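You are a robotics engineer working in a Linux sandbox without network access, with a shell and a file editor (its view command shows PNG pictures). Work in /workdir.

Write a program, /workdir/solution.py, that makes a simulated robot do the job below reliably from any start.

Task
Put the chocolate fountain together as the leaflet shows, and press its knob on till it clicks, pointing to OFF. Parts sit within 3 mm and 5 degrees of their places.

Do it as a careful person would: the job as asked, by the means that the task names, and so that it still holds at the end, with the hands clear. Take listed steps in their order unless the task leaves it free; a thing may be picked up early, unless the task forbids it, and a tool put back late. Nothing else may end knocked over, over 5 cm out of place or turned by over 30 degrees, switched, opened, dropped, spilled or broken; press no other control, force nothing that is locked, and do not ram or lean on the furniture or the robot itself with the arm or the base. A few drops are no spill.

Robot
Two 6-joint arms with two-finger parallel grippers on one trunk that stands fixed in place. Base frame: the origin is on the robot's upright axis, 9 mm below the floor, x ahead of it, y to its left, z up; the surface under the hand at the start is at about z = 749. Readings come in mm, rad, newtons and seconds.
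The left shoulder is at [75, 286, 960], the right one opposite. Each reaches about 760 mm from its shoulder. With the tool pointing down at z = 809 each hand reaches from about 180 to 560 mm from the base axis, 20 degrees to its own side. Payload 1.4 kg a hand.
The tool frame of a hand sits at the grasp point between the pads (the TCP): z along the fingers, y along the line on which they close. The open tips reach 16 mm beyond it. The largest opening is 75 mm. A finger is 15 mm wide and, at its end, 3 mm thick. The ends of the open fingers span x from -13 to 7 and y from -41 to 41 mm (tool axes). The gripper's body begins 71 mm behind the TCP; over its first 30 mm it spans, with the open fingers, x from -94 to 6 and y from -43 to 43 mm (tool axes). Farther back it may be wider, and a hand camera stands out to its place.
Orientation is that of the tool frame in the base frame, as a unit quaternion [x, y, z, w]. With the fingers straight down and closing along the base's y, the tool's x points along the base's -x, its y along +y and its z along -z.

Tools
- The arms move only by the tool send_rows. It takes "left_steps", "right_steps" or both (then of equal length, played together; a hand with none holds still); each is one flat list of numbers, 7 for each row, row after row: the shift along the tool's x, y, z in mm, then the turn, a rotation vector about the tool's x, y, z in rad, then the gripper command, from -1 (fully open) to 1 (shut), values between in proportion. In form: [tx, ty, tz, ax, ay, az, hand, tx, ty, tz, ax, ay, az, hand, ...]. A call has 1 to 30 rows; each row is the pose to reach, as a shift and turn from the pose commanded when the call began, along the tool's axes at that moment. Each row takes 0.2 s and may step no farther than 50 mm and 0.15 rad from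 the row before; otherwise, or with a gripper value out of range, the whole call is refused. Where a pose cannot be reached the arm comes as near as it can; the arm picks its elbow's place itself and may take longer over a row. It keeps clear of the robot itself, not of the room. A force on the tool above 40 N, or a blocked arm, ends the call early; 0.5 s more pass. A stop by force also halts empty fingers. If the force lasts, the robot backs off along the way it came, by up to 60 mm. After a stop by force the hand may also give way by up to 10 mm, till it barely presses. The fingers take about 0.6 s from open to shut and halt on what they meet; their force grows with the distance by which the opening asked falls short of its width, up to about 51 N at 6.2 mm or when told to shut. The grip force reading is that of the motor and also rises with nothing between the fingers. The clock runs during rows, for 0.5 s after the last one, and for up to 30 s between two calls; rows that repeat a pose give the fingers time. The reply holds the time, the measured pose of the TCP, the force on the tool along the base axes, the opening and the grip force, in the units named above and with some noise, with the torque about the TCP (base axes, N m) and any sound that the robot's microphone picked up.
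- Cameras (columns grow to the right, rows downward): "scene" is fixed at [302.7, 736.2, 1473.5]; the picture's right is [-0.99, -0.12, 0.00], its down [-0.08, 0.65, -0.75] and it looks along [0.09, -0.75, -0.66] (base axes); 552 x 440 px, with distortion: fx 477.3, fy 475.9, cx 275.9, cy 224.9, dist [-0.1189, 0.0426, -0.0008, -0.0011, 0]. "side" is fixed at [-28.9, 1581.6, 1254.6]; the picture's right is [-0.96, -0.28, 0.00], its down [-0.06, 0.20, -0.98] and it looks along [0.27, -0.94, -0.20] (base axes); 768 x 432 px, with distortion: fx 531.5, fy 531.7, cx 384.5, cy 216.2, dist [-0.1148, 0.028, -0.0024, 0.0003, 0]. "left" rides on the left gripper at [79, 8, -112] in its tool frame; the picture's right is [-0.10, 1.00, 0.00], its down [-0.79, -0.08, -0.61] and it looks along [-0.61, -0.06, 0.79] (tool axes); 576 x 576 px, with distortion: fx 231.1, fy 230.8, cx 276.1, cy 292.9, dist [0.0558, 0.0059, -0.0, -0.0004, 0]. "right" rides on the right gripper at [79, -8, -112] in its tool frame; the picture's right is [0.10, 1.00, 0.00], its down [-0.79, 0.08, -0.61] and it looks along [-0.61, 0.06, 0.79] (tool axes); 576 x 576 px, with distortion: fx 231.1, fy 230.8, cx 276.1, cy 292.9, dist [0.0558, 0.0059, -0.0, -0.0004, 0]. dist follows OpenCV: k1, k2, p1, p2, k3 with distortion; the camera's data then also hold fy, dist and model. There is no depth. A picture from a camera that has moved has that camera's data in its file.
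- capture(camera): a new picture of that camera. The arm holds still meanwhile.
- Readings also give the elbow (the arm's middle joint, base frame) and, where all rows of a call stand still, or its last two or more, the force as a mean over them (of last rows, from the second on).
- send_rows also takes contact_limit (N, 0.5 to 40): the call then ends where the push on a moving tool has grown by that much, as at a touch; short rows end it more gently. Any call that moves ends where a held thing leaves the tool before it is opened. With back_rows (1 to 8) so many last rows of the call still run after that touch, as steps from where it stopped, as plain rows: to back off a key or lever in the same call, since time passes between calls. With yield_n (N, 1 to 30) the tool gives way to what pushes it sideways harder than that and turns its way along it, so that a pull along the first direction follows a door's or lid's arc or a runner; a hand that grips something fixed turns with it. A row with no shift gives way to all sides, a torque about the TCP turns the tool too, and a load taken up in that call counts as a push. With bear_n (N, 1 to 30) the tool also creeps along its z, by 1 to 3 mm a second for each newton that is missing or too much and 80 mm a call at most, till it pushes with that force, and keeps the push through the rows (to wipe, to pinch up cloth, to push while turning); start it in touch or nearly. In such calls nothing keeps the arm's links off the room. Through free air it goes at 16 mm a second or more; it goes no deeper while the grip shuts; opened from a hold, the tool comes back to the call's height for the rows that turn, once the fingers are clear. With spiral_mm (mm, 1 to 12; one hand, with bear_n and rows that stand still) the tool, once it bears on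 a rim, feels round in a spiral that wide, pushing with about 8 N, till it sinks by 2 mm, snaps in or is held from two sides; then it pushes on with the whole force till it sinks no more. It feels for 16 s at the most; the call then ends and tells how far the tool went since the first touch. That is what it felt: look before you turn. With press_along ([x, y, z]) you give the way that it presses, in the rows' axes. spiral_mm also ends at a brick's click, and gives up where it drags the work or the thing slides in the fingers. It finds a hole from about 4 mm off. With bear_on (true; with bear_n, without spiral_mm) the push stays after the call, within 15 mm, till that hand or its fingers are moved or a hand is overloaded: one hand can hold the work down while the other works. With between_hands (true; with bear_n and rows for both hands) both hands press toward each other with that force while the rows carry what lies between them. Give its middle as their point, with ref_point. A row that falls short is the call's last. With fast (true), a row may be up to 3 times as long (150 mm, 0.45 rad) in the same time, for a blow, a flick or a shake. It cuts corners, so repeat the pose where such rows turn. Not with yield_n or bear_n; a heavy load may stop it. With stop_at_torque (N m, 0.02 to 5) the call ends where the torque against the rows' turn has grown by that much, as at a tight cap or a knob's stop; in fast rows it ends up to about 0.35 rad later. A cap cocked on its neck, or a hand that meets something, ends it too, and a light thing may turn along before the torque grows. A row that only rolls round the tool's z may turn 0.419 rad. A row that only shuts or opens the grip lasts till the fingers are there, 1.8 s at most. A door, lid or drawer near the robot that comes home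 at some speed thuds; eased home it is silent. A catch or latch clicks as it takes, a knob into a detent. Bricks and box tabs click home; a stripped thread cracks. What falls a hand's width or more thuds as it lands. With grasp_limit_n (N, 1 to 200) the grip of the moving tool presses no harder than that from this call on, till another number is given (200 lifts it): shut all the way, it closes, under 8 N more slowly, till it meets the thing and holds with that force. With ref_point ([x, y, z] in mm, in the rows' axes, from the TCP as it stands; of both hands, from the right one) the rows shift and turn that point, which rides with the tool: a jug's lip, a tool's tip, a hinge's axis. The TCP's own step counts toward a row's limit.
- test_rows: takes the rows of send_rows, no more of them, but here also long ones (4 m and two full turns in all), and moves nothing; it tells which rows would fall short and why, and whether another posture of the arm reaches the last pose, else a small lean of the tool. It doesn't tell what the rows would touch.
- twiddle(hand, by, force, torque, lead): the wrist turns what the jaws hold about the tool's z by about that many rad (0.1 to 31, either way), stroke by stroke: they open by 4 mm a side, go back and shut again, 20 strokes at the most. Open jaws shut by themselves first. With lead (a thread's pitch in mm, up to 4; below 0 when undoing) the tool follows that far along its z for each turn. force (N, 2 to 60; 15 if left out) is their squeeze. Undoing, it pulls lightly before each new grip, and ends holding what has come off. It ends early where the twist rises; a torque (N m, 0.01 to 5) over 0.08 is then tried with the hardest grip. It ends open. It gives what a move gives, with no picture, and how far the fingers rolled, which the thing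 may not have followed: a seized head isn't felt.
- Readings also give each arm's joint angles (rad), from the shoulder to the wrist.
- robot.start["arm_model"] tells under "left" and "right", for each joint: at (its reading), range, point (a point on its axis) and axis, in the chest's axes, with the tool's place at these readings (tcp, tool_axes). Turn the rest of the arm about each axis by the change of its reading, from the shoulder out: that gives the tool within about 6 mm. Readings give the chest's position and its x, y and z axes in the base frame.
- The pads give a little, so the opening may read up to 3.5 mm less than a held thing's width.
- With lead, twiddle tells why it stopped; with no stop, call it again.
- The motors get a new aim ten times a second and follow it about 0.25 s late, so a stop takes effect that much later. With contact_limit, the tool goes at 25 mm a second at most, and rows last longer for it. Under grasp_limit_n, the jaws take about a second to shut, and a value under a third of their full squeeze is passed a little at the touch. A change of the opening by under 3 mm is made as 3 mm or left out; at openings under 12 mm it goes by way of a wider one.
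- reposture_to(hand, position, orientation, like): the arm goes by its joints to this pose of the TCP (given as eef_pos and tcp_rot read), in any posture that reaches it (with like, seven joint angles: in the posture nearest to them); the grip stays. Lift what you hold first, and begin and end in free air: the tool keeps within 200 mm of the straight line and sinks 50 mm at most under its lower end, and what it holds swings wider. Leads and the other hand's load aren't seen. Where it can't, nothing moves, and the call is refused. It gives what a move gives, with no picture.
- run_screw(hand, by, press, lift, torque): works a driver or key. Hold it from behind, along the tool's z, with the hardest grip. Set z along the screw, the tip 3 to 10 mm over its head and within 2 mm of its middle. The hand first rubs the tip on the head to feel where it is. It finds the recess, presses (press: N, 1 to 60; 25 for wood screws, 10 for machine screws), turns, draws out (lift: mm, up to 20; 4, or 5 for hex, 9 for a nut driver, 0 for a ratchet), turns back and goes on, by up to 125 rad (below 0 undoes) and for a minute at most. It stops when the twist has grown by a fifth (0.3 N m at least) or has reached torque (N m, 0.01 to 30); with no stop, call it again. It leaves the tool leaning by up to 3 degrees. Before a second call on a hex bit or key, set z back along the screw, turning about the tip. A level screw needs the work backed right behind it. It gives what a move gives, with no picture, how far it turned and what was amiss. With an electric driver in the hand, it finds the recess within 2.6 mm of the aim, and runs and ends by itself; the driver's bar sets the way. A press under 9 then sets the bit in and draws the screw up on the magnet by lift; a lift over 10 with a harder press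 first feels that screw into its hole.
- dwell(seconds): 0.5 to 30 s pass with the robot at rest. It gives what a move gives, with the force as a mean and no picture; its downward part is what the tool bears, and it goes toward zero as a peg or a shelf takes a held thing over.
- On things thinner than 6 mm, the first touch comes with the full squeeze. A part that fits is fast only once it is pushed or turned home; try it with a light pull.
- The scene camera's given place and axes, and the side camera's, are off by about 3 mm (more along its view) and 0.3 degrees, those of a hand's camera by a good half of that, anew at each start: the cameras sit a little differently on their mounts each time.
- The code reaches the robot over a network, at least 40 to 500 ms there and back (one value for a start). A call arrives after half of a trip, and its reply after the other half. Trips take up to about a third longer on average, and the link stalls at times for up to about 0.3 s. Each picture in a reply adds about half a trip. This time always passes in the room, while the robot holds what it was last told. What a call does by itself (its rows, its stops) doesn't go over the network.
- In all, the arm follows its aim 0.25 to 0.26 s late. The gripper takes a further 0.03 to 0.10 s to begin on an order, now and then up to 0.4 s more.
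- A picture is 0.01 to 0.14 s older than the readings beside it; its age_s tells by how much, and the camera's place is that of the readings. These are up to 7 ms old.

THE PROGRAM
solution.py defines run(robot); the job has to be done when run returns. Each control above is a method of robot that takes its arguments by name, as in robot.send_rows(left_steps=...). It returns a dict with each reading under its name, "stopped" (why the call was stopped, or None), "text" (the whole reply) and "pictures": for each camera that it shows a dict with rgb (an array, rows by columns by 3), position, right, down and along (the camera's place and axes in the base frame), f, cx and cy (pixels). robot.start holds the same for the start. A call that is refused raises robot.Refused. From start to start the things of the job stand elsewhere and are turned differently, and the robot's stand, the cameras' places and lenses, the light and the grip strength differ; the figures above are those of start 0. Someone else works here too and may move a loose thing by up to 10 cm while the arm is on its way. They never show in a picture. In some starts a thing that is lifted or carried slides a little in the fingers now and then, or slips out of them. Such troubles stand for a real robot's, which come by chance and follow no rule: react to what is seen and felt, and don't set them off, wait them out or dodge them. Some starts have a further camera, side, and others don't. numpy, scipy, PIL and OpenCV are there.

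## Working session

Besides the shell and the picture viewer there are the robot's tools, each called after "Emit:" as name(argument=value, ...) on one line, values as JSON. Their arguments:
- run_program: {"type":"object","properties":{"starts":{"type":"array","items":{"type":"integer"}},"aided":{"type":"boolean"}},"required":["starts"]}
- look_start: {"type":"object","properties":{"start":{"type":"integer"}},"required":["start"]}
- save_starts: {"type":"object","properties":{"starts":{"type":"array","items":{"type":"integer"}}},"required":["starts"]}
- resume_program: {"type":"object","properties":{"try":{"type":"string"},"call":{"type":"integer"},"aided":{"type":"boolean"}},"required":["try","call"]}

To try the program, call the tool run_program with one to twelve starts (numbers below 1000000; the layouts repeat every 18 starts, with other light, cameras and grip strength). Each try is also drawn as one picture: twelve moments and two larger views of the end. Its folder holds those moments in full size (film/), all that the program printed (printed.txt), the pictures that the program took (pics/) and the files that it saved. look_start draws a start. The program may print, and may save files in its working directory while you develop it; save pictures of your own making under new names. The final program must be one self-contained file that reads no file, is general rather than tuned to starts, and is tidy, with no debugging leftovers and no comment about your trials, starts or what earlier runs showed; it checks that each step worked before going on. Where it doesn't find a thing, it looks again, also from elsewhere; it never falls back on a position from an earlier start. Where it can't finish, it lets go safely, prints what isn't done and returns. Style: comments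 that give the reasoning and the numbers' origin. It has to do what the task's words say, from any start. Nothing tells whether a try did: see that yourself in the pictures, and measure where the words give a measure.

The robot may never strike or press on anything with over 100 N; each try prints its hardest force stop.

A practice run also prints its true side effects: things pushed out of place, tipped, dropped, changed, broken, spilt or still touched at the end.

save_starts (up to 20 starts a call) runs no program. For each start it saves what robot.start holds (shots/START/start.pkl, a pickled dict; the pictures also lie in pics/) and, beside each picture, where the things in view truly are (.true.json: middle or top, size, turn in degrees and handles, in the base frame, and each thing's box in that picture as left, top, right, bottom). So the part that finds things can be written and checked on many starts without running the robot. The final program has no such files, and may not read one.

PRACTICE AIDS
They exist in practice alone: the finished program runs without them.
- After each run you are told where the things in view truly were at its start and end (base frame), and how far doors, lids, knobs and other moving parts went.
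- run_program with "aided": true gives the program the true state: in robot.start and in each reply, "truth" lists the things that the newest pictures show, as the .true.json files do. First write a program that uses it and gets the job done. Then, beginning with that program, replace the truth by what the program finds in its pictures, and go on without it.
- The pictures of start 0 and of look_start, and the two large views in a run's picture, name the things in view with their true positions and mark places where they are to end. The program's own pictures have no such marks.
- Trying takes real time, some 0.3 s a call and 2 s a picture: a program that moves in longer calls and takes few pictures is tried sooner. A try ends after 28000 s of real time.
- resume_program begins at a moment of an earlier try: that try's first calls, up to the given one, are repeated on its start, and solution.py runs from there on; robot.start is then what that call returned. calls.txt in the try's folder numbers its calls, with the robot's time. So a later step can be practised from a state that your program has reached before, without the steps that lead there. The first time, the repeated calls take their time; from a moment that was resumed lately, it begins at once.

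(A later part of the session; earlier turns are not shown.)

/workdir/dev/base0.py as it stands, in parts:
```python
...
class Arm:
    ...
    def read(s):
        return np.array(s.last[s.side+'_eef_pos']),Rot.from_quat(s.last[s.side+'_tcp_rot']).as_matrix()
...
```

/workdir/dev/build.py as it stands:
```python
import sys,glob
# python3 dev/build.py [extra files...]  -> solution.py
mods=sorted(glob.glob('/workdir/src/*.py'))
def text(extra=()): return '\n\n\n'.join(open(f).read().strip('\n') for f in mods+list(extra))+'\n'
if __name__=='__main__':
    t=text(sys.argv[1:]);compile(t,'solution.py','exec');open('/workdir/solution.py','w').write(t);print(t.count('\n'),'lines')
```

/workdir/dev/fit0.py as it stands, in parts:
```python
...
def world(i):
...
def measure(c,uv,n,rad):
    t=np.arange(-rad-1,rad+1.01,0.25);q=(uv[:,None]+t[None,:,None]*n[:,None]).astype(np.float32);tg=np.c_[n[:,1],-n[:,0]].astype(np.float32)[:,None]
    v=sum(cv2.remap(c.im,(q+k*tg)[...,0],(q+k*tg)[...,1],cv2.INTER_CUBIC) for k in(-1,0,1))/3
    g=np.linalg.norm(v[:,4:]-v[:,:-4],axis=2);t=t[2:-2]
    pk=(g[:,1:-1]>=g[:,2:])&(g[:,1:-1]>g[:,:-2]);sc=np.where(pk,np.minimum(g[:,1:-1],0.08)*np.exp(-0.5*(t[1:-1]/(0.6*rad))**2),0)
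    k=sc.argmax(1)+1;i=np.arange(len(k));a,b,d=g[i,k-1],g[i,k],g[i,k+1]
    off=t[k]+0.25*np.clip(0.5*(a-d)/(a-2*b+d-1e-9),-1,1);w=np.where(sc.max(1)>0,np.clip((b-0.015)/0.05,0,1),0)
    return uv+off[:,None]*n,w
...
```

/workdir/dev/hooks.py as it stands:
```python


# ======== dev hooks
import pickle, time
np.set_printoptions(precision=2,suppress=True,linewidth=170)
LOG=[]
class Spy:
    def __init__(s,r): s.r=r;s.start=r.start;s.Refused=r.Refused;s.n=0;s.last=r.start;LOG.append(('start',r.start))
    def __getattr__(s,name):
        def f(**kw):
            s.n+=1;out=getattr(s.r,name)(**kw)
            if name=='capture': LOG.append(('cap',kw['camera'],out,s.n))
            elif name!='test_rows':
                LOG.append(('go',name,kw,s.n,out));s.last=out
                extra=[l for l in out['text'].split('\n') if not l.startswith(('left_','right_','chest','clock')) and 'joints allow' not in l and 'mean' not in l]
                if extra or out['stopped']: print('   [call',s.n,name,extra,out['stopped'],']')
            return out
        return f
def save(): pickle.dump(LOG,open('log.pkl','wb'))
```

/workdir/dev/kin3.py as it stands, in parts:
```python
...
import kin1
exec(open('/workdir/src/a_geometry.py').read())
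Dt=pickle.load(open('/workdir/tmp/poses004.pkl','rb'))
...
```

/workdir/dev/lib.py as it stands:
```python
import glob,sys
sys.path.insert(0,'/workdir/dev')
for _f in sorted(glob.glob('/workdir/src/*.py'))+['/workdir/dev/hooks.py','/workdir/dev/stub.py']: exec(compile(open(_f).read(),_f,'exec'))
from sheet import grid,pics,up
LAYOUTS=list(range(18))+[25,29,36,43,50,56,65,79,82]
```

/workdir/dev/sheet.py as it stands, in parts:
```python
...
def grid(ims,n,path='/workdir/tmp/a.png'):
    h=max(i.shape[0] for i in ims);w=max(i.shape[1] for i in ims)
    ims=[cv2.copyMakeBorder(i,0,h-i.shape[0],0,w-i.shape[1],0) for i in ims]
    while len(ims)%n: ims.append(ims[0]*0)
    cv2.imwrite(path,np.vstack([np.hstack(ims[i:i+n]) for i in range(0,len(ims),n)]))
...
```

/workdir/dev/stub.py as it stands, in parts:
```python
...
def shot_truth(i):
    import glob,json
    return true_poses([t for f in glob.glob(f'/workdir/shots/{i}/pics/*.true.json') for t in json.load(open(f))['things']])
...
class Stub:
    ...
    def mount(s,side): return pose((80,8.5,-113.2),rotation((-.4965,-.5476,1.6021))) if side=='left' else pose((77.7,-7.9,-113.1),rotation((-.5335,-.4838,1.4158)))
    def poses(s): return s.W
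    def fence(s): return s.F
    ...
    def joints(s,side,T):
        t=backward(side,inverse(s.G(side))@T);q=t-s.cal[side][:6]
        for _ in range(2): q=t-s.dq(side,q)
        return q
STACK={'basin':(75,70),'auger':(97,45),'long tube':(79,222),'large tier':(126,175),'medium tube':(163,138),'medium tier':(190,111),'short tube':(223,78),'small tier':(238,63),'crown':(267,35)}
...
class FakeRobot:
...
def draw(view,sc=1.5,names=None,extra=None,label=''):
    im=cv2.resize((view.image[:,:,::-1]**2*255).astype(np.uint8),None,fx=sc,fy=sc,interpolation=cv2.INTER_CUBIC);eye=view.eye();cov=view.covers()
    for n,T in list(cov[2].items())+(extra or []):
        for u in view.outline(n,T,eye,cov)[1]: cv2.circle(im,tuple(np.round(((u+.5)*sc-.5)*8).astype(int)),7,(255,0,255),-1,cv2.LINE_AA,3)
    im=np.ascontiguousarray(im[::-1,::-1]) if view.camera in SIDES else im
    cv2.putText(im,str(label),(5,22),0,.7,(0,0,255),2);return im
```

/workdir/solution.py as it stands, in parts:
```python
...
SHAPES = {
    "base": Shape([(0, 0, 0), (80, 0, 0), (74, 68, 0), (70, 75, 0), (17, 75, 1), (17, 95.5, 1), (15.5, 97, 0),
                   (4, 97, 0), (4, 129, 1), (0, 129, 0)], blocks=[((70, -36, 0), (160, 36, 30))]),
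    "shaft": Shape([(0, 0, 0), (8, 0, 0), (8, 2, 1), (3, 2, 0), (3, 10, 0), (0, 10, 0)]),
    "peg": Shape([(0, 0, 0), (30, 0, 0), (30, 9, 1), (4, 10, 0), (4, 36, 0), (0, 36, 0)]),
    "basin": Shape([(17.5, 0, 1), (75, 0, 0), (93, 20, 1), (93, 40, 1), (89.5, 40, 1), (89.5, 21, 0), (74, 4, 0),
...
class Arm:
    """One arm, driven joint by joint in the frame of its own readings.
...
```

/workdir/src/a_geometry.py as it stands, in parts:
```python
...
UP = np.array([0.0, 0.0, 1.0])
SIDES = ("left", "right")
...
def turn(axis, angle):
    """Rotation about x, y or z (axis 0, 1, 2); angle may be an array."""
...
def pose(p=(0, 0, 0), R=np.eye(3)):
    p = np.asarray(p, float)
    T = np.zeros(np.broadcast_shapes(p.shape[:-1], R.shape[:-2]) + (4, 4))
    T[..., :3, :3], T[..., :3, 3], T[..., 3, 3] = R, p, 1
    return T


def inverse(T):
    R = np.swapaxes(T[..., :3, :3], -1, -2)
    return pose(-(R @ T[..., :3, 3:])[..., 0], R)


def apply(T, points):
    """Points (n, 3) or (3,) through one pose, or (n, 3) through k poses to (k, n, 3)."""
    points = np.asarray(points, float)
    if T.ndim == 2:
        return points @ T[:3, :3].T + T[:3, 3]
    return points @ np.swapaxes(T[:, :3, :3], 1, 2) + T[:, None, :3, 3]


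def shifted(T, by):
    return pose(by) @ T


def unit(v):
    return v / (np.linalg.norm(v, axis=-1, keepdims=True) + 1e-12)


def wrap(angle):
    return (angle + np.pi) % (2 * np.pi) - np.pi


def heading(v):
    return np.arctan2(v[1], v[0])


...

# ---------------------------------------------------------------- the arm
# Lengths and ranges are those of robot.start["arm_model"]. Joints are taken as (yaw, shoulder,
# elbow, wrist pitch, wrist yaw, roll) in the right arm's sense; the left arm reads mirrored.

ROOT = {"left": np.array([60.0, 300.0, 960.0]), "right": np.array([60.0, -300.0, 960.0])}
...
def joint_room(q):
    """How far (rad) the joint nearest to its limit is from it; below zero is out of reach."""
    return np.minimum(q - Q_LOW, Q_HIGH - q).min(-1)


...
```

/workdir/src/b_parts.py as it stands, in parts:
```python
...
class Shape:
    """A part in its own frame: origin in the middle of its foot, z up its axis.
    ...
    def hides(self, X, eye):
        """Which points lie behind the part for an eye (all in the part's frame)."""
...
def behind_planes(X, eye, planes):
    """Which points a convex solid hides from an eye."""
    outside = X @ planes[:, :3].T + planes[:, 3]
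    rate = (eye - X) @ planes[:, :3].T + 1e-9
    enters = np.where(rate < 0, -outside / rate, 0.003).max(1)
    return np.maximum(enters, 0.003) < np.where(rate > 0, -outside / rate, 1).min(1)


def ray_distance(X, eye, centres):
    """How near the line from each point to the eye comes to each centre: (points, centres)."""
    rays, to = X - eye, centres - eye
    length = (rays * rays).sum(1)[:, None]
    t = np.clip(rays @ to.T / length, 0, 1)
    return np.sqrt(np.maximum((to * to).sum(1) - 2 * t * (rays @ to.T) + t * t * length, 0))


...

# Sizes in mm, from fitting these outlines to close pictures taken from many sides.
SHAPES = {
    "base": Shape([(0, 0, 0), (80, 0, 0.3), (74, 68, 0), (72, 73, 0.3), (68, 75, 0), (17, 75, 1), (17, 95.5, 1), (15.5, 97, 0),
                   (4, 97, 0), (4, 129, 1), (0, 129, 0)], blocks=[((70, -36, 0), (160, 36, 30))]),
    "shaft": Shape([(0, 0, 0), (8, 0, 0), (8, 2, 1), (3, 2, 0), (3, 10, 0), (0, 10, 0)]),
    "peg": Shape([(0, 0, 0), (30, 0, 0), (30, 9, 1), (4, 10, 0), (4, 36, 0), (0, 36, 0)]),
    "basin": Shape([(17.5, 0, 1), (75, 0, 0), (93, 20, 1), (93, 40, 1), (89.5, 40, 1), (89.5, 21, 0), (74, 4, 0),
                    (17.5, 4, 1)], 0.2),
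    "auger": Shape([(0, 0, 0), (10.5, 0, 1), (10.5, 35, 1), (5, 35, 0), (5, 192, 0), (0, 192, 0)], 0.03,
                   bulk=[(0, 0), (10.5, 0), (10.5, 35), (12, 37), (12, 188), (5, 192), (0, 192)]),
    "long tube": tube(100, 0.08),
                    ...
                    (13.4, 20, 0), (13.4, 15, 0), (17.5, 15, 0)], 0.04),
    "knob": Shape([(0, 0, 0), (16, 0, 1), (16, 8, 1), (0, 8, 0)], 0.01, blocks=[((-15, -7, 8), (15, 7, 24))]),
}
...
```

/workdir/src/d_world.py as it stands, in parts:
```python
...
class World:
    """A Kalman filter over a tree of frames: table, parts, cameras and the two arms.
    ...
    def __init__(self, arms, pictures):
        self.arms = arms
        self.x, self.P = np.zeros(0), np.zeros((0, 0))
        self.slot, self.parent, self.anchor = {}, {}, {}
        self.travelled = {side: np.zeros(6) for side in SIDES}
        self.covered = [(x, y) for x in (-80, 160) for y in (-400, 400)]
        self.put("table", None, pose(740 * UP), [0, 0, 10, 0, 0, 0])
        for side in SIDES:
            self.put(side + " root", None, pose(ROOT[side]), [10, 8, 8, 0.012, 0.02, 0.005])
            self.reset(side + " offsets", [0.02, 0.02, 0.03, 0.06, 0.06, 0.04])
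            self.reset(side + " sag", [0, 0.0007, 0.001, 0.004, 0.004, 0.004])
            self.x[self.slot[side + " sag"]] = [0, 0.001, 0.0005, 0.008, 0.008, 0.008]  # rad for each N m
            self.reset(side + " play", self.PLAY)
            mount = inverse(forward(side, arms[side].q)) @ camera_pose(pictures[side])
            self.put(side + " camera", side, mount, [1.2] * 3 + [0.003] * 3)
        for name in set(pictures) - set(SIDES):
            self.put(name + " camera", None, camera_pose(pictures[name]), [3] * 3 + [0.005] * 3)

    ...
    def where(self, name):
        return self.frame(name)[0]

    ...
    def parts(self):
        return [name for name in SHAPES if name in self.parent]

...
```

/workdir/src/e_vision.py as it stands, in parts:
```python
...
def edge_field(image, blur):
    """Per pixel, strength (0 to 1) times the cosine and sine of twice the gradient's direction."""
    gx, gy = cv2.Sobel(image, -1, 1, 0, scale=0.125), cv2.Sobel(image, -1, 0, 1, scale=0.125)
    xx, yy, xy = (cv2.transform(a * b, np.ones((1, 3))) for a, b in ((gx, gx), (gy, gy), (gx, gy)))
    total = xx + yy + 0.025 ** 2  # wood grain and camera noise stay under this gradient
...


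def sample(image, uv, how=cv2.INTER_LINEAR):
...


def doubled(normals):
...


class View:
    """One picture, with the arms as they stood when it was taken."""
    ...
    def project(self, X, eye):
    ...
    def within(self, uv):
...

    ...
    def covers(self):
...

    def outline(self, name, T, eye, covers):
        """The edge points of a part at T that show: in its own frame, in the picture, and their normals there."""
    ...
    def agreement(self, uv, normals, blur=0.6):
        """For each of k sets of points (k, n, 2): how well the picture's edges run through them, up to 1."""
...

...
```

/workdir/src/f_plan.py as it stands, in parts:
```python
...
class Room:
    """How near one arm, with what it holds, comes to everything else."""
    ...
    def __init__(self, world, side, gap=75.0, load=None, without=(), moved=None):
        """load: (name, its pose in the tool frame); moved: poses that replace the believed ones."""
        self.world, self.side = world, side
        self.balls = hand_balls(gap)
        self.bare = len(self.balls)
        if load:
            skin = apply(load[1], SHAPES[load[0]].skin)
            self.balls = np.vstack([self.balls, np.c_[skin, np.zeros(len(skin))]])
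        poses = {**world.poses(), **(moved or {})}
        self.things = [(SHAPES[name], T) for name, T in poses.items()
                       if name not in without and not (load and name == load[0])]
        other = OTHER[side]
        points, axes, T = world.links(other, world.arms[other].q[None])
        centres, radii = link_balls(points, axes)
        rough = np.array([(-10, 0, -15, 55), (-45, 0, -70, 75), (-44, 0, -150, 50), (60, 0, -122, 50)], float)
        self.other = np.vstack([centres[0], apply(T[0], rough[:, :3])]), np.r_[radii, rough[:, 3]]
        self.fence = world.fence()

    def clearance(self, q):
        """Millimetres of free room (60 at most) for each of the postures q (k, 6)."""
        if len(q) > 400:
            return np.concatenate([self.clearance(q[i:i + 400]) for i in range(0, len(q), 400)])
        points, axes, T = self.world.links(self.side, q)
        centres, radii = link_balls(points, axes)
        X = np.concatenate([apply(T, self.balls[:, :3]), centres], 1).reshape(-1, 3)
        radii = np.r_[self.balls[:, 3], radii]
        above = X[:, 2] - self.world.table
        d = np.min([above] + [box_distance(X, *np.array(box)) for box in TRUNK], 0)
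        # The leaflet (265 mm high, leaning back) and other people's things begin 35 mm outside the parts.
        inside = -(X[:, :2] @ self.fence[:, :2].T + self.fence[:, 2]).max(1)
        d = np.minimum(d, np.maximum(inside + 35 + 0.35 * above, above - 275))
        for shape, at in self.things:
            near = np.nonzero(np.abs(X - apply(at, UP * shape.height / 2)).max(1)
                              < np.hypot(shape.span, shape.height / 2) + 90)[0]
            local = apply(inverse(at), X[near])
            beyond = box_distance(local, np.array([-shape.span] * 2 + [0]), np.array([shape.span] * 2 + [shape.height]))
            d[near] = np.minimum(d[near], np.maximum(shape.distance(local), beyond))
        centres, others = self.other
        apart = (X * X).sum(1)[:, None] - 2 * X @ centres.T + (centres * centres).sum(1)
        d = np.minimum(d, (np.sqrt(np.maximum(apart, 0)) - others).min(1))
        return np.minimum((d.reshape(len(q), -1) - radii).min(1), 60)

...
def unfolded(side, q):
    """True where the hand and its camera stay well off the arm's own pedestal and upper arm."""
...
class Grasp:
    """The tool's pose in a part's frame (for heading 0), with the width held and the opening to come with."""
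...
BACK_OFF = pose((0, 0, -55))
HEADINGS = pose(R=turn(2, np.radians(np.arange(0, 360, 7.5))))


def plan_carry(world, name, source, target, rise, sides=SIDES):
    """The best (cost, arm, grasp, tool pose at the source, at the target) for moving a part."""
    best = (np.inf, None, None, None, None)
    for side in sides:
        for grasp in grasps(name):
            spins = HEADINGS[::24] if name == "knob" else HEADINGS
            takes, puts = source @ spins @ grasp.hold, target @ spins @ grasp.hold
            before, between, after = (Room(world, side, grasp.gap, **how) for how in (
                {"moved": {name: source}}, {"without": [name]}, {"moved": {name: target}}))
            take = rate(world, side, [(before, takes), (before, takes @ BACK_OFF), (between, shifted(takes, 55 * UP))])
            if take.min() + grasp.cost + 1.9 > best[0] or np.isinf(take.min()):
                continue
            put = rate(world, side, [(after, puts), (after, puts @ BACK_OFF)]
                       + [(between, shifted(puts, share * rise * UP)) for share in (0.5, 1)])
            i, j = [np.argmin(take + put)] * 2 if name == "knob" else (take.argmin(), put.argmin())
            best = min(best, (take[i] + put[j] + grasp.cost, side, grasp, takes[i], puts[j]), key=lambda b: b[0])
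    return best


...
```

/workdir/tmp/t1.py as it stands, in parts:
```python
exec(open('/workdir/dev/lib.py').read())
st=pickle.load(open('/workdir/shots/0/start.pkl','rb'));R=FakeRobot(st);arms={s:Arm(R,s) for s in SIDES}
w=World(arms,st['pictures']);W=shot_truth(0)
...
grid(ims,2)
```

View /workdir/tmp/a.png

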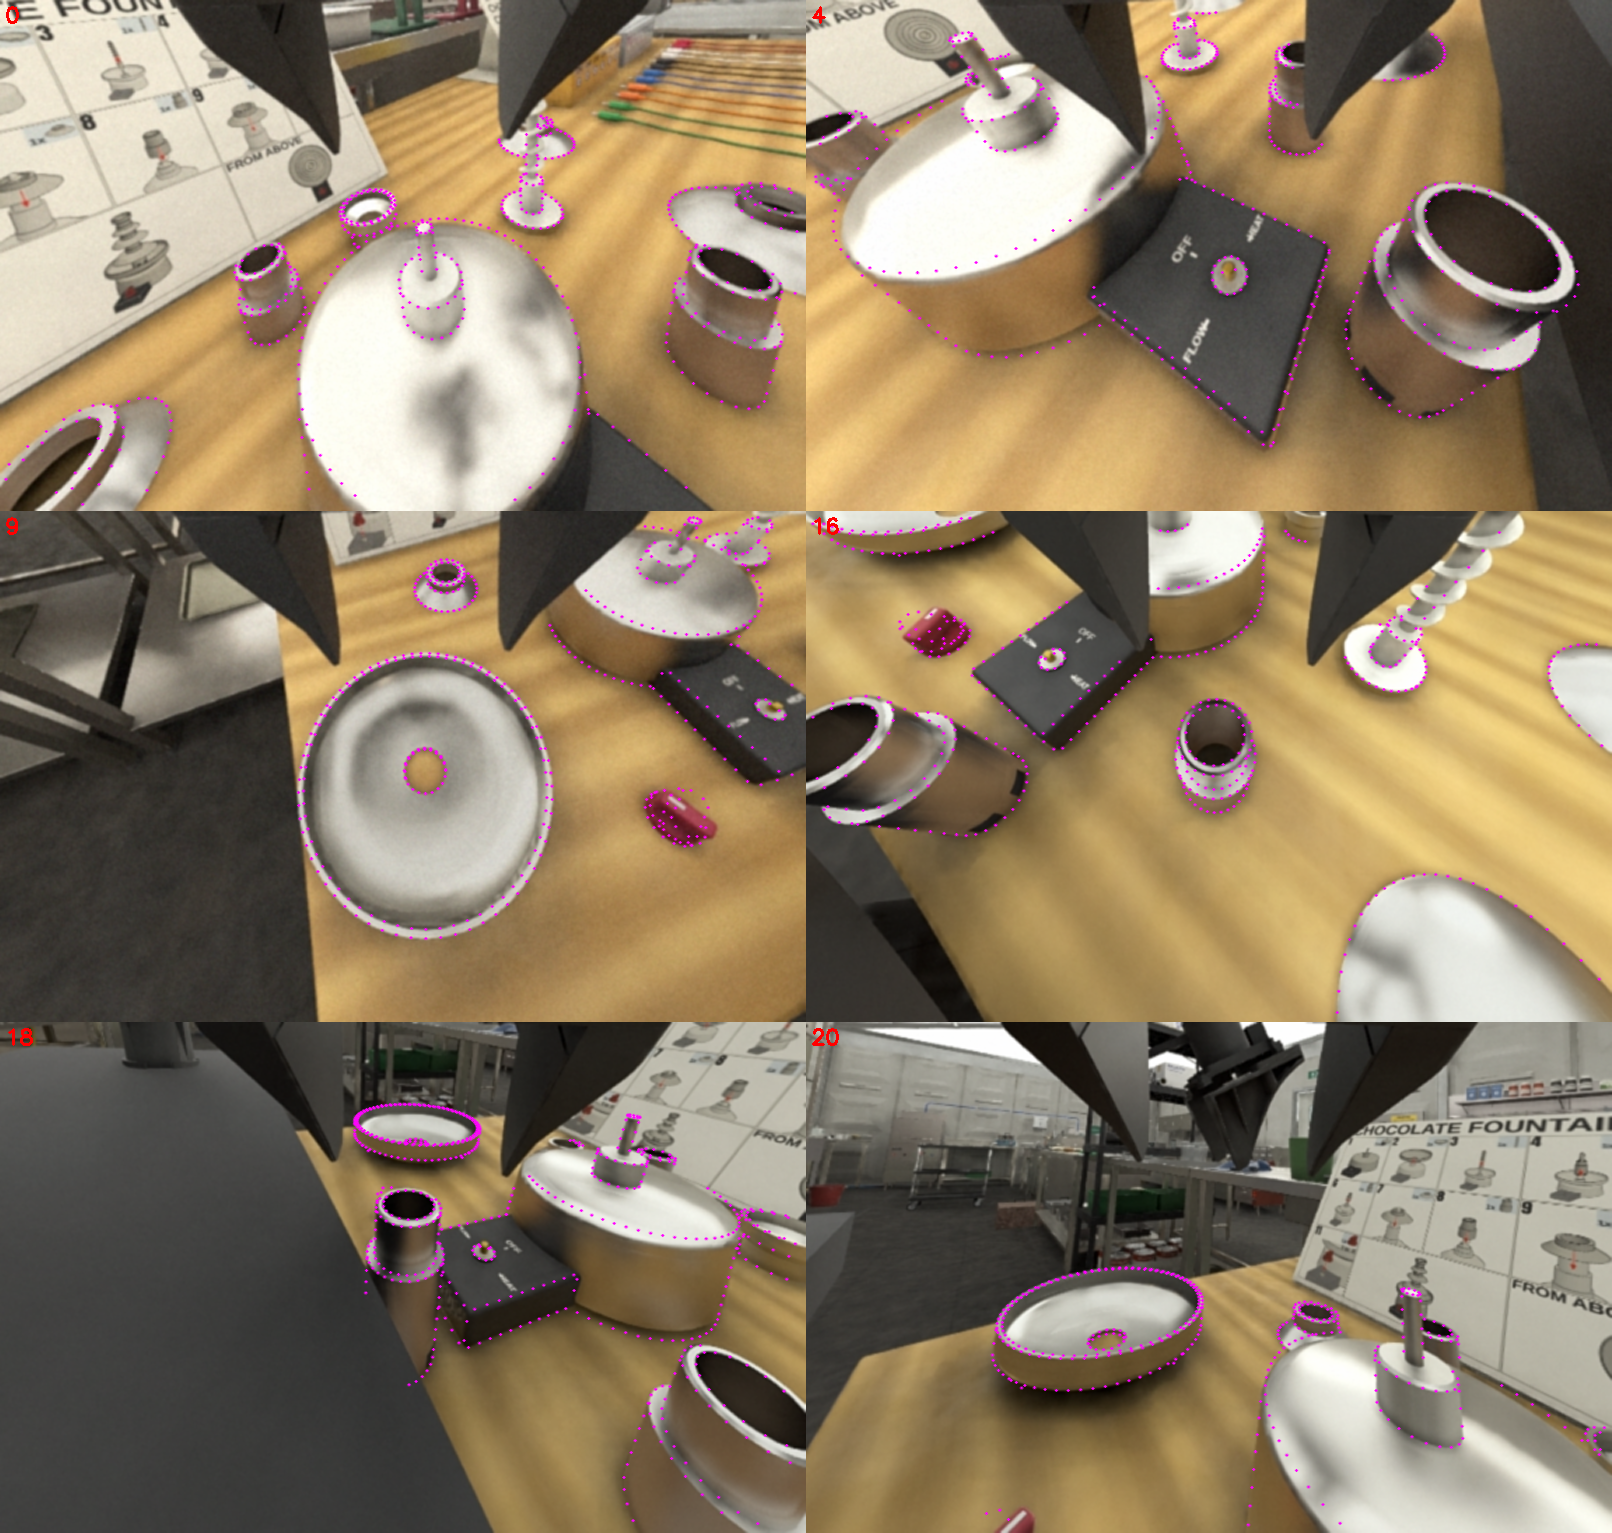

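```bash
cd /workdir && cat > dev/dims.py <<'EOF'
def ringmap(snaps,name,rr,zz,maxd=420):
    """snaps: (view,eye,covers); mean agreement of a ring at (r,z), hidden only by other things"""
    M=np.zeros((len(zz),len(rr)));N=0
    ring=turn(2,np.linspace(0,2*np.pi,60,endpoint=False))
    for v,eye,cov in snaps:
        if name not in cov[2]: continue
        T=cov[2][name]
        if np.linalg.norm(T[:3,3]-eye[:3,3])>maxd: continue
        X0=np.mean(rr)*ring[...,0]+np.mean(zz)*UP;W=apply(T,X0);ok=v.within(v.project(W,eye));at=eye[:3,3]
        for pl in cov[0]: ok&=~behind_planes(W,at,pl)
        for o,U in cov[2].items():
            e=apply(inverse(U),at);Y=apply(inverse(U),W)
            ok&=~SHAPES[o].hides(Y+(4*unit(e-Y) if o==name else 0),e)
        if ok.sum()<5: continue
        X=rr[None,:,None,None]*ring[ok,:,0]+zz[:,None,None,None]*UP
        uv=v.project(apply(T,X.reshape(-1,3)),eye).reshape(-1,ok.sum(),2)
        t=unit(v.project(apply(T,X0+.1*ring[...,1])[ok],eye)-v.project(W[ok],eye));n=t[:,::-1]*[-1,1]
        g=np.linalg.norm(sample(v.image,uv+.5*n,cv2.INTER_CUBIC)-sample(v.image,uv-.5*n,cv2.INTER_CUBIC),axis=2)
        M+=np.sqrt(g+.01).sum(1).reshape(M.shape);N+=ok.sum()
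    return M/max(N,1),N
def report(snaps,names,half=1.6):
    for name in names:
        out=[]
        for r,z,s in SHAPES[name].outline:
            if s:
                h=half if s==1 else 6;rr=r+np.linspace(-h,h,17);zz=z+np.linspace(-h,h,17);M,N=ringmap(snaps,name,rr,zz);i,j=np.unravel_index(M.argmax(),M.shape)
                out.append(f'({r:g},{z:g})->({rr[j]:.1f},{zz[i]:.1f}|{M.max():.2f},{N})')
        print(name,' '.join(out))
def rect(v,eye,T,o,u,w,ur,wr,sc,step=5,gain=1):
    a=np.arange(ur[0],ur[1],1/sc);b=np.arange(wr[0],wr[1],1/sc)
    X=np.array(o)+a[None,:,None]*np.array(u)+b[:,None,None]*np.array(w)
    im=np.ascontiguousarray((np.clip(sample(v.image,v.project(X@T[:3,:3].T+T[:3,3],eye),cv2.INTER_CUBIC),0,1)**(2/gain)*255).astype(np.uint8)[:,:,::-1])
    for x in range(-200,200,step):
        for y in range(-300,300,step): cv2.circle(im,(int((x-ur[0])*sc),int((y-wr[0])*sc)),1,(0,255,0) if x==0 or y==0 else (255,255,0),-1)
    return im
EOF
cat >> tmp/t1.py <<'EOF'
EOF
sed -i 's/V.append((v.eye(),p))/V.append((v,v.eye(),v.covers()))/; s/^    print(k,p/    if 0: print(k,p/; s/^for n in w.parts(): print/#/; s/^for s in SIDES: print/#/' tmp/t1.py
sed -i 's/            else: W\[n\]=pose(c,turn(2,y))/            else: W[n]=pose(c,turn(2,y+np.pi\/2))/' dev/stub.py
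cat >> tmp/t1.py <<'EOF'
exec(open('/workdir/dev/dims.py').read())
report(V,SHAPES)
ims=[]
for k in(6,5,16,9):
    v,e,c=V[k];T=c[2]['knob'];print(apply(inverse(T),e[:3,3]));ims.append(rect(v,e,T,(0,0,24),(1,0,0),(0,-1,0),(-25,25),(-25,25),8))
for k in(7,6,16,9):
    v,e,c=V[k];T=c[2]['knob'];ims.append(rect(v,e,T,(0,0,0),(1,0,0),(0,0,-1),(-25,25),(-35,15),8))
grid(ims,4)
EOF
python3 tmp/t1.py
```

```text
base (80,0)->(77.8,6.0|0.25,215) (72,73)->(72.8,67.8|0.33,555) (17,75)->(16.8,75.0|0.37,402) (17,95.5)->(17.0,95.7|0.31,576) (4,129)->(3.8,128.2|0.37,660)
shaft (8,2)->(8.0,2.0|0.54,626)
peg (30,9)->(29.8,8.8|0.45,220)
basin (17.5,0)->(17.9,0.4|0.34,253) (93,20)->(92.4,21.6|0.30,134) (93,40)->(93.0,40.2|0.42,379) (89.5,40)->(89.5,39.8|0.44,378) (17.5,4)->(17.5,4.0|0.47,382)
auger (10.5,0)->(11.1,0.2|0.40,133) (10.5,35)->(11.1,34.0|0.29,206)
long tube (21,0)->(20.8,0.0|0.27,252) (21,70)->(21.2,70.0|0.44,365) (17,70)->(16.8,70.0|0.29,277) (17,98.5)->(15.8,97.3|0.46,440) (13.4,100)->(13.4,100.0|0.66,438)
large tier (66,0)->(66.0,0.4|0.35,100) (23,23)->(23.0,23.8|0.40,22) (23,36)->(23.0,35.2|0.41,60) (17.4,36)->(17.4,35.6|0.50,60)
medium tube (21,0)->(21.0,-0.4|0.24,235) (21,46)->(21.0,45.8|0.37,325) (17,46)->(16.8,45.6|0.24,250) (17,74.5)->(16.4,73.9|0.42,471) (13.4,76)->(13.4,76.0|0.63,484)
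medium tier (53,0)->(53.0,0.0|0.36,51) (23,19)->(21.4,17.4|0.00,0) (23,32)->(21.4,30.4|0.00,0) (17.4,32)->(15.8,30.4|0.00,0)
short tube (21,0)->(20.8,-0.4|0.29,135) (21,30)->(21.2,30.0|0.27,228) (17,30)->(16.8,30.0|0.22,176) (17,58.5)->(16.2,58.1|0.45,334) (13.4,60)->(12.8,60.0|0.63,366)
small tier (40,0)->(40.0,0.4|0.31,329) (23,15)->(22.8,14.8|0.47,256) (23,28)->(23.2,27.6|0.34,524) (17.4,28)->(17.2,27.8|0.50,532)
crown (21,0)->(21.4,0.0|0.24,60) (28,24)->(28.0,24.2|0.29,79) (28,36)->(26.4,34.8|0.34,150) (24.8,36)->(24.8,36.2|0.39,146)
knob (16,0)->(15.2,-0.4|0.39,188) (16,8)->(16.2,6.4|0.28,278)
[-10.91  12.77 164.68]
[-23.56  53.77 246.95]
[-102.37 -243.7   228.  ]
[ 89.35 147.76 303.3 ]
```

View /workdir/tmp/a.png

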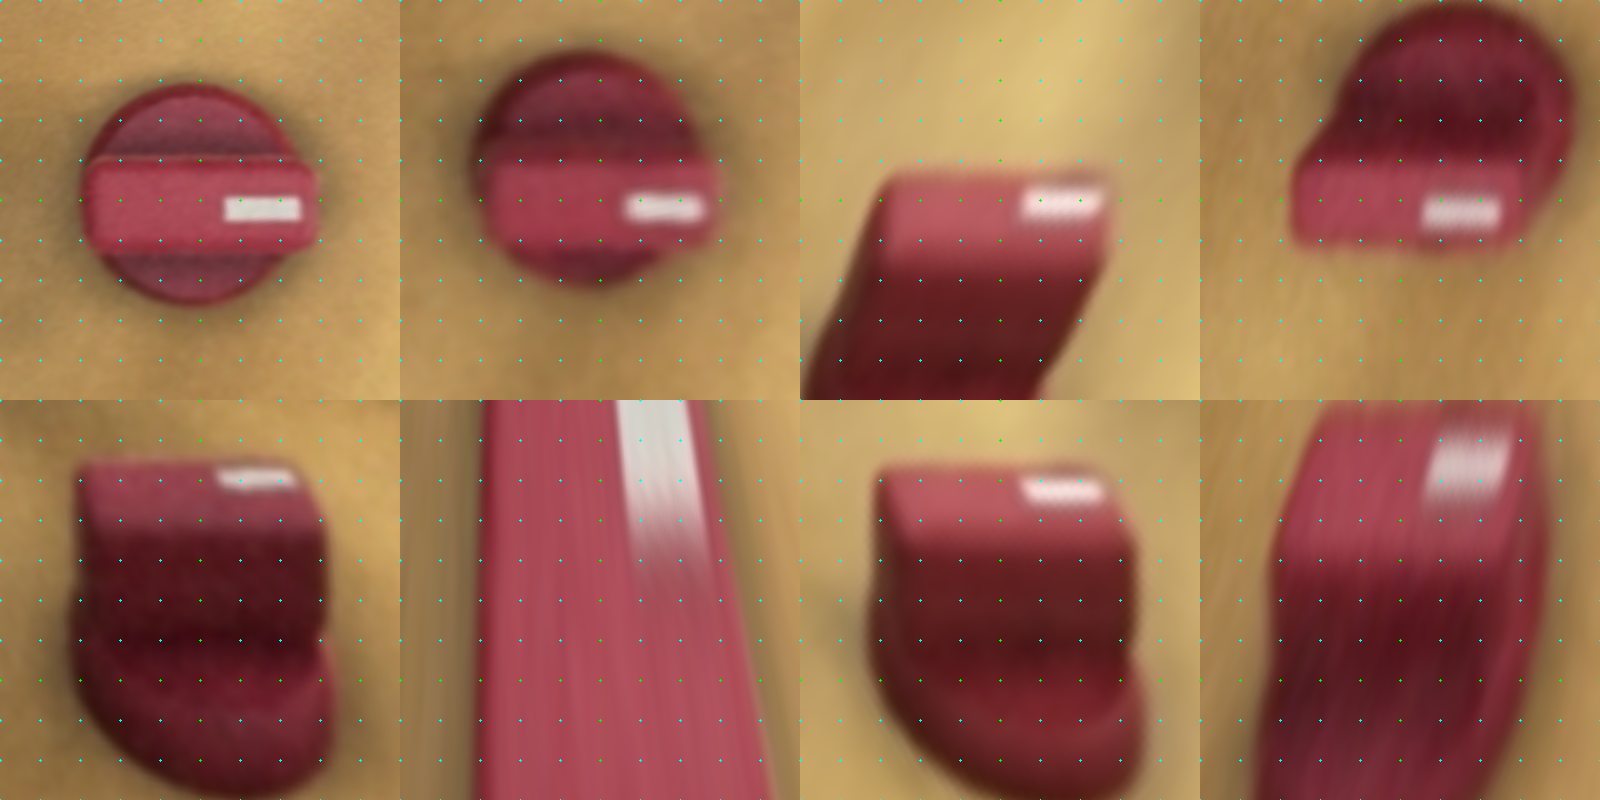

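```bash
cd /workdir && python3 - <<'EOF'
s=open('/workdir/src/b_parts.py').read()
s=s.replace("(80, 0, 0.3), (74, 68, 0), (72, 73, 0.3), (68, 75, 0), (17, 75, 1)","(80, 0, 0.3), (73, 68, 0.4), (50, 73, 0), (17, 75, 1)").replace("(4, 129, 1), (0, 129, 0)","(4, 128.2, 1), (0, 129, 0)")
s=s.replace("(10.5, 0, 1), (10.5, 35, 1), (5, 35, 0)","(11, 0, 1), (11, 34, 1), (5, 34, 0)").replace("(10.5, 0), (10.5, 35), (12, 37)","(11, 0), (12, 34)")
s=s.replace('''Shape([(0, 0, 0), (16, 0, 1), (16, 8, 1), (0, 8, 0)], 0.01, blocks=[((-15, -7, 8), (15, 7, 24))]),''','''Shape([(0, 0, 0), (16, 0, 1), (16, 6.5, 0.7), (0, 8, 0)], 0.01,
                  blocks=[((-15, -6, 7), (15, 6, 23.7)), ((3, -1.5, 23), (12.5, 1.5, 24))]),  # its fin, its white mark''')
s=s.replace("(93, 20, 1)","(93, 21, 0.6)").replace("0.2),\n","0.25),\n")
open('/workdir/src/b_parts.py','w').write(s)
EOF
cat >> src/e_vision.py <<'EOF'


# ---------------------------------------------------------------- finding parts on the table

class TableMap:
    """Several pictures laid onto level planes over a patch of the table, where rings are circles."""

    CELL = 1.5

    def __init__(self, world, views, low, high):
        self.world, self.views = world, [(view, view.eye(), view.covers()) for view in views]
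        x, y = np.meshgrid(*(np.arange(a, b, self.CELL) for a, b in zip(low, high)))
        self.places = np.dstack([x, y, 0 * x + world.where("table")[2, 3]]).astype(np.float32)
        self.fields = {}

    def blend(self, height, measure):
        """The mean over the pictures of measure(picture laid on the plane); near ones count more."""
        X = self.places + np.float32([0, 0, height])
        total, weights = 0, 0.02
        for view, eye, (solids, balls, _) in self.views:
            few, at = X[3::6, 3::6].reshape(-1, 3), eye[:3, 3]
            shown = view.within(view.project(few, eye)) & (ray_distance(few, at, balls[:, :3]) > balls[:, 3]).all(1)
            shown &= ~np.any([behind_planes(few, at, planes) for planes in solids], 0)
            weight = shown * np.minimum(view.focal[0] / np.linalg.norm(few - at, axis=1), 1) ** 2
            weight = cv2.resize(weight.reshape(X[3::6, 3::6].shape[:2]).astype(np.float32), X.shape[1::-1])[..., None]
            total, weights = total + weight * measure(sample(view.image, view.project(X, eye))), weights + weight
        return total / weights

    def ring(self, radius, height):
        if height not in self.fields:
            self.fields[height] = self.blend(height, lambda flat: edge_field(flat, 0.8))
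        n = int(radius / self.CELL) + 3
        out = np.dstack(np.meshgrid(np.arange(-n, n + 1), np.arange(-n, n + 1)))
        band = np.exp(-(np.linalg.norm(out, axis=2) - radius / self.CELL) ** 2)
        kernel = doubled(unit(out)) * (band / band.sum())[..., None]
        return sum(cv2.filter2D(self.fields[height][..., i], -1, kernel[..., i]) for i in (0, 1))

    def redness(self):
        red = self.blend(14, lambda flat: (flat[..., :1] - flat[..., 1:2]) / (flat[..., :1] + flat[..., 1:2] + 0.1))[..., 0]
        return cv2.GaussianBlur(red, (0, 0), 5) - cv2.GaussianBlur(red, (0, 0), 18)

    def candidates(self, name, count):
        shape = SHAPES[name]
        if name == "knob":
            votes = self.redness()
        else:  # the rings that nothing overhangs
            votes = sum(np.sqrt(r) * self.ring(r, z) for r, z, sharp in shape.outline if sharp and shape.hides(
                r * HEADINGS[:, :3, 0] + z * UP, np.array([2e3, 0, 1e4])).mean() < 0.3)
        peaks = np.argwhere(votes == cv2.dilate(votes, np.ones((9, 9))))
        return [self.places[i, j].astype(float) for i, j in peaks[np.argsort(-votes[tuple(peaks.T)])[:count]]]

    def match(self, name, T, reach=3.0):
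        """How well the whole outline fits near pose T (about 0.5 for a true one), and where best."""
        steps = np.linspace(-reach, reach, 7)
        shifts = np.array(list(itertools.product(steps, steps, [0])))
        total, weights = np.zeros(len(shifts)), 3.0
        for view, eye, covers in self.views:
            X, _, normals, _ = view.outline(name, T, eye, covers)
            if len(X):
                weight = len(X) * min(view.focal[0] / np.linalg.norm(T[:3, 3] - eye[:3, 3]), 1)
                total += weight * view.agreement(view.project(apply(T, X) + shifts[:, None], eye), normals)
                weights += weight
        return total.max() / weights, shifted(T, shifts[total.argmax()])

    def contrast(self, T, bright, dark):
        """How much lighter (in green) the points bright are than the points dark, on a part at T."""
        total, weights = 0.0, 1e-9
        for view, eye, (solids, _, _) in self.views:
            W = apply(T, bright + dark)
            uv = view.project(W, eye)
            if view.within(uv).all() and not any(behind_planes(W, eye[:3, 3], planes).any() for planes in solids):
                green = sample(view.image, uv[None])[0, :, 1]
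                weight = (view.focal[0] / np.linalg.norm(W[0] - eye[:3, 3])) ** 2
                total += weight * (green[:len(bright)].mean() - green[len(bright):].mean())
                weights += weight
        return total / weights

    def match_turned(self, name, place):
        """The same for the base, whose panel is black, and the knob, whose mark is white."""
        if name == "base":
            spots = [(x, y, 0) for x in (105, 140) for y in (-55, 55)], [(x, y, 30) for x in (100, 148) for y in (-24, 24)]
        else:
            spots = [(x, 0, 24) for x in (5, 8, 11)], [(-x, 0, 24) for x in (5, 8, 11)]

        def tried(T):
            score, T = self.match(name, T)
            return score + 0.5 * self.contrast(T, *spots), T

        best = max((tried(pose(place) @ spin) for spin in HEADINGS[::2]), key=first)
        for step in (0.06, 0.02):
            best = max((tried(best[1] @ pose(R=turn(2, k * step))) for k in range(-2, 3)), key=first)
        return best

    def find(self, names):
        """(score, name, pose) for each part, best first; no two are put in the same place."""
        found = []
        for name in names:
            turned = name in ("base", "knob")
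            for place in self.candidates(name, 3 if turned else 8):
                score, T = self.match_turned(name, place) if turned else self.match(name, pose(place))
                found.append((score, name, T))
        taken = {name: T for name, T in self.world.poses().items() if self.world.parent[name] == "table"}
        for score, name, T in sorted(found, key=first, reverse=True):
            if name not in taken and all(np.linalg.norm(T[:2, 3] - U[:2, 3]) > 0.8 * (SHAPES[name].radius + SHAPES[other].radius)
                                         for other, U in taken.items()):
                taken[name] = T
                yield score, name, T
EOF
python3 - <<'EOF'
s=open('/workdir/src/f_plan.py').read()
s=s.replace("HEADINGS = pose(R=turn(2, np.radians(np.arange(0, 360, 7.5))))\n","").replace("key=lambda b: b[0]","key=first")
open('/workdir/src/f_plan.py','w').write(s)
s=open('/workdir/src/a_geometry.py').read()
s=s.replace('''

# ---------------------------------------------------------------- the arm
''','''

def first(row):
    return row[0]


HEADINGS = pose(R=turn(2, np.radians(np.arange(0, 360, 7.5))))


# ---------------------------------------------------------------- the arm
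''')
open('/workdir/src/a_geometry.py','w').write(s)
EOF
cat > tmp/t2.py <<'EOF'
exec(open('/workdir/dev/lib.py').read())
cv2.setNumThreads(1)
def one(i):
    st=pickle.load(open(f'/workdir/shots/{i}/start.pkl','rb'));R=FakeRobot(st);arms={s:Arm(R,s) for s in SIDES}
    w=World(arms,st['pictures']);W=shot_truth(i);t=time.time()
    v=View(w,'scene',st['pictures']['scene'])
    return [(i,n,s,np.linalg.norm((T-W[n])[:2,3]),np.degrees(wrap(heading(T[:,0])-heading(W[n][:,0])))*(n=='base'),time.time()-t) for s,n,T in TableMap(w,[v],(20,-550),(800,600)).find(['basin','base']) if n in W]
from multiprocessing import Pool
with Pool(2) as p: R=sum(p.map(one,range(134)),[])
for n in('basin','base'):
    r=[x for x in R if x[1]==n];good=[x for x in r if x[3]<25 and abs(x[4])<6]
    print(n,len(r),len(good),'scores',np.percentile([x[2] for x in good],[0,5,25,50]),'err',np.percentile([x[3] for x in good],[50,95]),np.std([x[4] for x in good]),np.mean([x[5] for x in r]))
    print([(x[0],round(float(x[2]),2),round(x[3]),round(x[4])) for x in r if x not in good])
EOF
OMP_NUM_THREADS=1 python3 tmp/t2.py
```

```text
basin 134 126 scores [0.48 0.62 0.71 0.74] err [ 7.25 17.86] 0.0 0.7024083528945695
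[(1, 0.24, 553, 0), (17, 0.4, 797, 0), (27, 0.26, 483, 0), (73, 0.22, 444, 0), (77, 0.29, 618, 0), (85, 0.22, 507, 0), (95, 0.26, 624, 0), (121, 0.21, 341, 0)]
base 134 96 scores [0.45 0.55 0.59 0.62] err [ 7.58 18.34] 0.6031793319067886 0.7024199464427892
[(3, 0.55, 7, -11), (6, 0.58, 9, 10), (10, 0.58, 9, -11), (14, 0.55, 11, -108), (17, 0.43, 23, -8), (18, 0.56, 13, -10), (19, 0.56, 5, -9), (30, 0.49, 10, -69), (31, 0.67, 16, 71), (38, 0.58, 3, -9), (40, 0.6, 3, -10), (43, 0.6, 2, 8), (49, 0.57, 8, 10), (54, 0.57, 10, -11), (57, 0.61, 5, -11), (58, 0.53, 3, 124), (67, 0.54, 11, 10), (72, 0.46, 3, 171), (74, 0.63, 5, -9), (76, 0.6, 9, -8), (79, 0.61, 4, 26), (82, 0.58, 15, -11), (84, 0.42, 8, -21), (85, 0.52, 10, 10), (89, 0.6, 9, -68), (92, 0.5, 16, 126), (93, 0.58, 7, -11), (97, 0.64, 6, 9), (100, 0.59, 3, -11), (103, 0.59, 8, 9), (108, 0.59, 7, -10), (110, 0.58, 9, -9), (111, 0.22, 443, -48), (113, 0.56, 17, -8), (114, 0.64, 12, 10), (115, 0.65, 11, 24), (121, 0.56, 10, 13), (127, 0.56, 9, 25)]
```

```bash
cd /workdir && python3 - <<'EOF'
s=open('/workdir/src/e_vision.py').read()
a=s.index("        def tried(T):");b=s.index("    def find(self, names)")
s=s[:a]+'''        def tried(T, reach):
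            score, T = self.match(name, T, reach)
            return score + 0.5 * self.contrast(T, *spots), T

        size = SHAPES[name].span
        best = [tried(pose(place) @ spin, 3 + size / 30) for spin in HEADINGS[::1 if size > 50 else 2]]
        for kept, step, reach in ((3, 0.05, 3), (1, 0.017, 1.5)):
            best = [tried(T @ pose(R=turn(2, k * step)), reach)
                    for _, T in sorted(best, key=first)[-kept:] for k in range(-2, 3)]
        return max(best, key=first)

'''+s[b:]
open('/workdir/src/e_vision.py','w').write(s)
s=open('/workdir/src/f_plan.py').read()
s=s.replace("X[:, 2] - self.world.table","X[:, 2] - self.table").replace("        self.fence = world.fence()\n","        self.fence, self.table = world.fence(), world.where(\"table\")[2, 3]\n")
s=s.replace("d = np.min([above] +","d = np.min([above - self.world.unseen] +")
open('/workdir/src/f_plan.py','w').write(s)
s=open('/workdir/src/d_world.py').read()
s=s.replace("        self.covered = [(x, y)","        self.unseen = 205.0  # the height of the tallest part that has yet to be found\n        self.covered = [(x, y)")
open('/workdir/src/d_world.py','w').write(s)
s=open('/workdir/dev/stub.py').read()
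s=s.replace("    def poses(s)","    unseen=0\n    def where(s,n): return pose(s.table*UP) if n=='table' else s.W[n]\n    def poses(s)")
open('/workdir/dev/stub.py','w').write(s)
EOF
OMP_NUM_THREADS=1 python3 tmp/t2.py
```

```text
basin 134 126 scores [0.48 0.62 0.71 0.74] err [ 7.25 17.86] 0.0 0.933514591473252
[(1, 0.24, 553, 0), (17, 0.4, 797, 0), (27, 0.26, 483, 0), (73, 0.22, 444, 0), (77, 0.29, 618, 0), (85, 0.22, 507, 0), (95, 0.26, 624, 0), (121, 0.21, 341, 0)]
base 134 128 scores [0.45 0.55 0.59 0.63] err [ 8.01 17.96] 0.7123293645426142 0.9335255836372944
[(2, 0.5, 26, 2), (79, 0.61, 4, 26), (84, 0.45, 7, -149), (111, 0.22, 443, -48), (115, 0.65, 11, 24), (122, 0.61, 2, -10)]
```

```bash
cd /workdir
python3 - <<'EOF'
s=open('/workdir/tmp/t1.py').read()
s=s[:s.index("report(V,SHAPES)")]+'''
ims=[];I=pose((0,0,-2.5))
for k in(8,4,17,18):
    v,e,c=V[k];print(e[:3,3]);ims.append(rect(v,e,I,(160,0,850),(1,0,0),(0,-1,0),(-50,50),(-200,200),2,10,2))
for k in(8,17,18,19):
    v,e,c=V[k];ims.append(rect(v,e,I,(160,0,840),(1,0,0),(0,-1,0),(-50,50),(-200,200),2,10,2))
grid(ims,8)
'''
open('/workdir/tmp/t1.py','w').write(s)
EOF
python3 tmp/t1.py
cat > tmp/pk.py <<'EOF'
exec(open('/workdir/dev/lib.py').read())
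for i in LAYOUTS:
    W=shot_truth(i);dz=733-W['base'][2,3];W={n:shifted(T,dz*UP) for n,T in W.items()};w=Stub(W)
    for n in STACK: W[n]=shifted(W['base'],STACK[n][0]*UP)
    seat=W['base']@pose((124,0,32),turn(2,np.pi));del W['knob'];out=[]
    fam={'A':[(Grasp(p,np.array([x,0,18.]),(0,0,10),12,20),(p,x)) for p in range(10,56,5) for x in(0,-7)],
         'B':[(Grasp(p,np.array([x,0,18.]),(0,0,10),12,20,yaw=np.pi),(p,x)) for p in range(-40,0,5) for x in(0,7,-7)],
         'C':[(Grasp(p,np.array([0,0,18.]),(0,0,10),30,38,yaw=y),(p,round(np.degrees(y)))) for p in range(0,56,5) for y in(np.pi/2,-np.pi/2)],
         'D':[(Grasp(p,np.array([0,0,7.]),(3,0,12),32,40,yaw=y),(p,round(np.degrees(y)))) for p in range(0,51,5) for y in np.radians(np.arange(-180,180,15))]}
    for f,G in fam.items():
        best=(-99,)
        for side in SIDES:
            T=np.array([seat@g.hold for g,_ in G]);room=Room(w,side,G[0][0].gap,without=['base','shaft'])
            q=w.joints(side,T);q2=w.joints(side,shifted(T,14*UP));c=np.minimum(room.clearance(q),room.clearance(q2));c[(joint_room(q)<.06)|~unfolded(side,q)]=-99
            best=max(best,(round(c.max()),side[0],G[c.argmax()][1]))
        out.append(f'{f}{best}'.replace("'",'').replace(' ',''))
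    print(i,seat[:2,3].round(),*out)
EOF
python3 tmp/pk.py
```

```text
[ 182.32  130.86 1029.73]
[237.63 -12.37 933.91]
[ 149.15 -177.04 1049.97]
[ 128.42 -209.01  942.36]
0 [275. -67.] A(1,r,(25,-7)) B(0,r,(-15,0)) C(-3,r,(55,90)) D(6,r,(0,135))
1 [ 396. -211.] A(36,r,(55,-7)) B(-99,r,(-40,0)) C(-3,r,(55,90)) D(27,r,(50,0))
2 [501.  11.] A(-99,r,(10,0)) B(-99,r,(-40,0)) C(-3,r,(55,-90)) D(2,l,(10,-150))
3 [288. 121.] A(1,r,(25,-7)) B(7,l,(-15,0)) C(-3,r,(55,90)) D(6,r,(50,45))
4 [ 336. -126.] A(9,r,(30,-7)) B(-99,r,(-40,0)) C(-3,r,(55,90)) D(12,r,(50,-30))
5 [ 600. -109.] A(-99,r,(10,0)) B(-99,r,(-40,0)) C(-99,r,(0,90)) D(-10,r,(35,-120))
6 [358. 202.] A(36,r,(55,-7)) B(42,l,(-35,-7)) C(-3,r,(55,90)) D(27,r,(50,0))
7 [365.   7.] A(29,r,(55,0)) B(-99,r,(-40,0)) C(-3,r,(55,90)) D(27,r,(50,0))
8 [ 371. -103.] A(33,r,(50,-7)) B(42,r,(-35,-7)) C(-3,r,(55,90)) D(27,r,(50,0))
9 [621. 107.] A(-99,r,(10,0)) B(-99,r,(-40,0)) C(-3,l,(55,90)) D(-6,l,(50,90))
10 [290.   1.] A(1,r,(25,-7)) B(7,r,(-15,0)) C(-3,r,(55,90)) D(6,r,(0,135))
11 [325. -36.] A(4,r,(25,-7)) B(30,r,(-25,0)) C(-3,r,(55,90)) D(12,r,(50,-30))
12 [ 328. -164.] A(4,r,(35,0)) B(-99,r,(-40,0)) C(-3,r,(55,90)) D(12,r,(50,-30))
13 [ 608. -231.] A(-99,r,(10,0)) B(-99,r,(-40,0)) C(-3,r,(55,-90)) D(-6,r,(50,-90))
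14 [281. -27.] A(1,r,(25,-7)) B(4,l,(-15,0)) C(-3,r,(55,90)) D(6,r,(0,135))
15 [ 310. -213.] A(2,r,(25,-7)) B(-99,r,(-40,0)) C(-3,r,(55,90)) D(6,r,(50,45))
16 [570. -26.] A(-99,r,(10,0)) B(-99,r,(-40,0)) C(-3,r,(55,-90)) D(-6,r,(50,-90))
17 [385.  98.] A(36,r,(55,-7)) B(-99,r,(-40,0)) C(-3,r,(55,90)) D(27,r,(50,0))
25 [ 459. -140.] A(36,r,(55,-7)) B(-99,r,(-40,0)) C(-3,r,(55,-90)) D(27,r,(50,0))
29 [342.  62.] A(14,r,(40,0)) B(40,r,(-25,-7)) C(-3,r,(55,90)) D(20,r,(50,-15))
36 [334.  28.] A(9,r,(30,-7)) B(35,r,(-25,0)) C(-3,r,(55,90)) D(12,r,(50,-30))
43 [308.  -0.] A(20,r,(45,0)) B(36,l,(-30,0)) C(-3,l,(55,-90)) D(20,r,(45,0))
50 [322.  30.] A(4,r,(25,-7)) B(14,l,(-35,0)) C(-3,r,(55,90)) D(9,r,(50,30))
56 [550.  21.] A(-99,r,(10,0)) B(-99,r,(-40,0)) C(-3,r,(55,-90)) D(-2,l,(50,75))
65 [400. 103.] A(36,r,(55,-7)) B(42,r,(-35,-7)) C(-3,r,(55,90)) D(27,r,(50,0))
79 [306. -32.] A(1,r,(25,-7)) B(14,l,(-20,7)) C(-3,r,(55,90)) D(6,r,(50,45))
82 [343.  48.] A(14,r,(40,0)) B(37,r,(-25,-7)) C(-3,r,(55,90)) D(14,r,(40,0))
```

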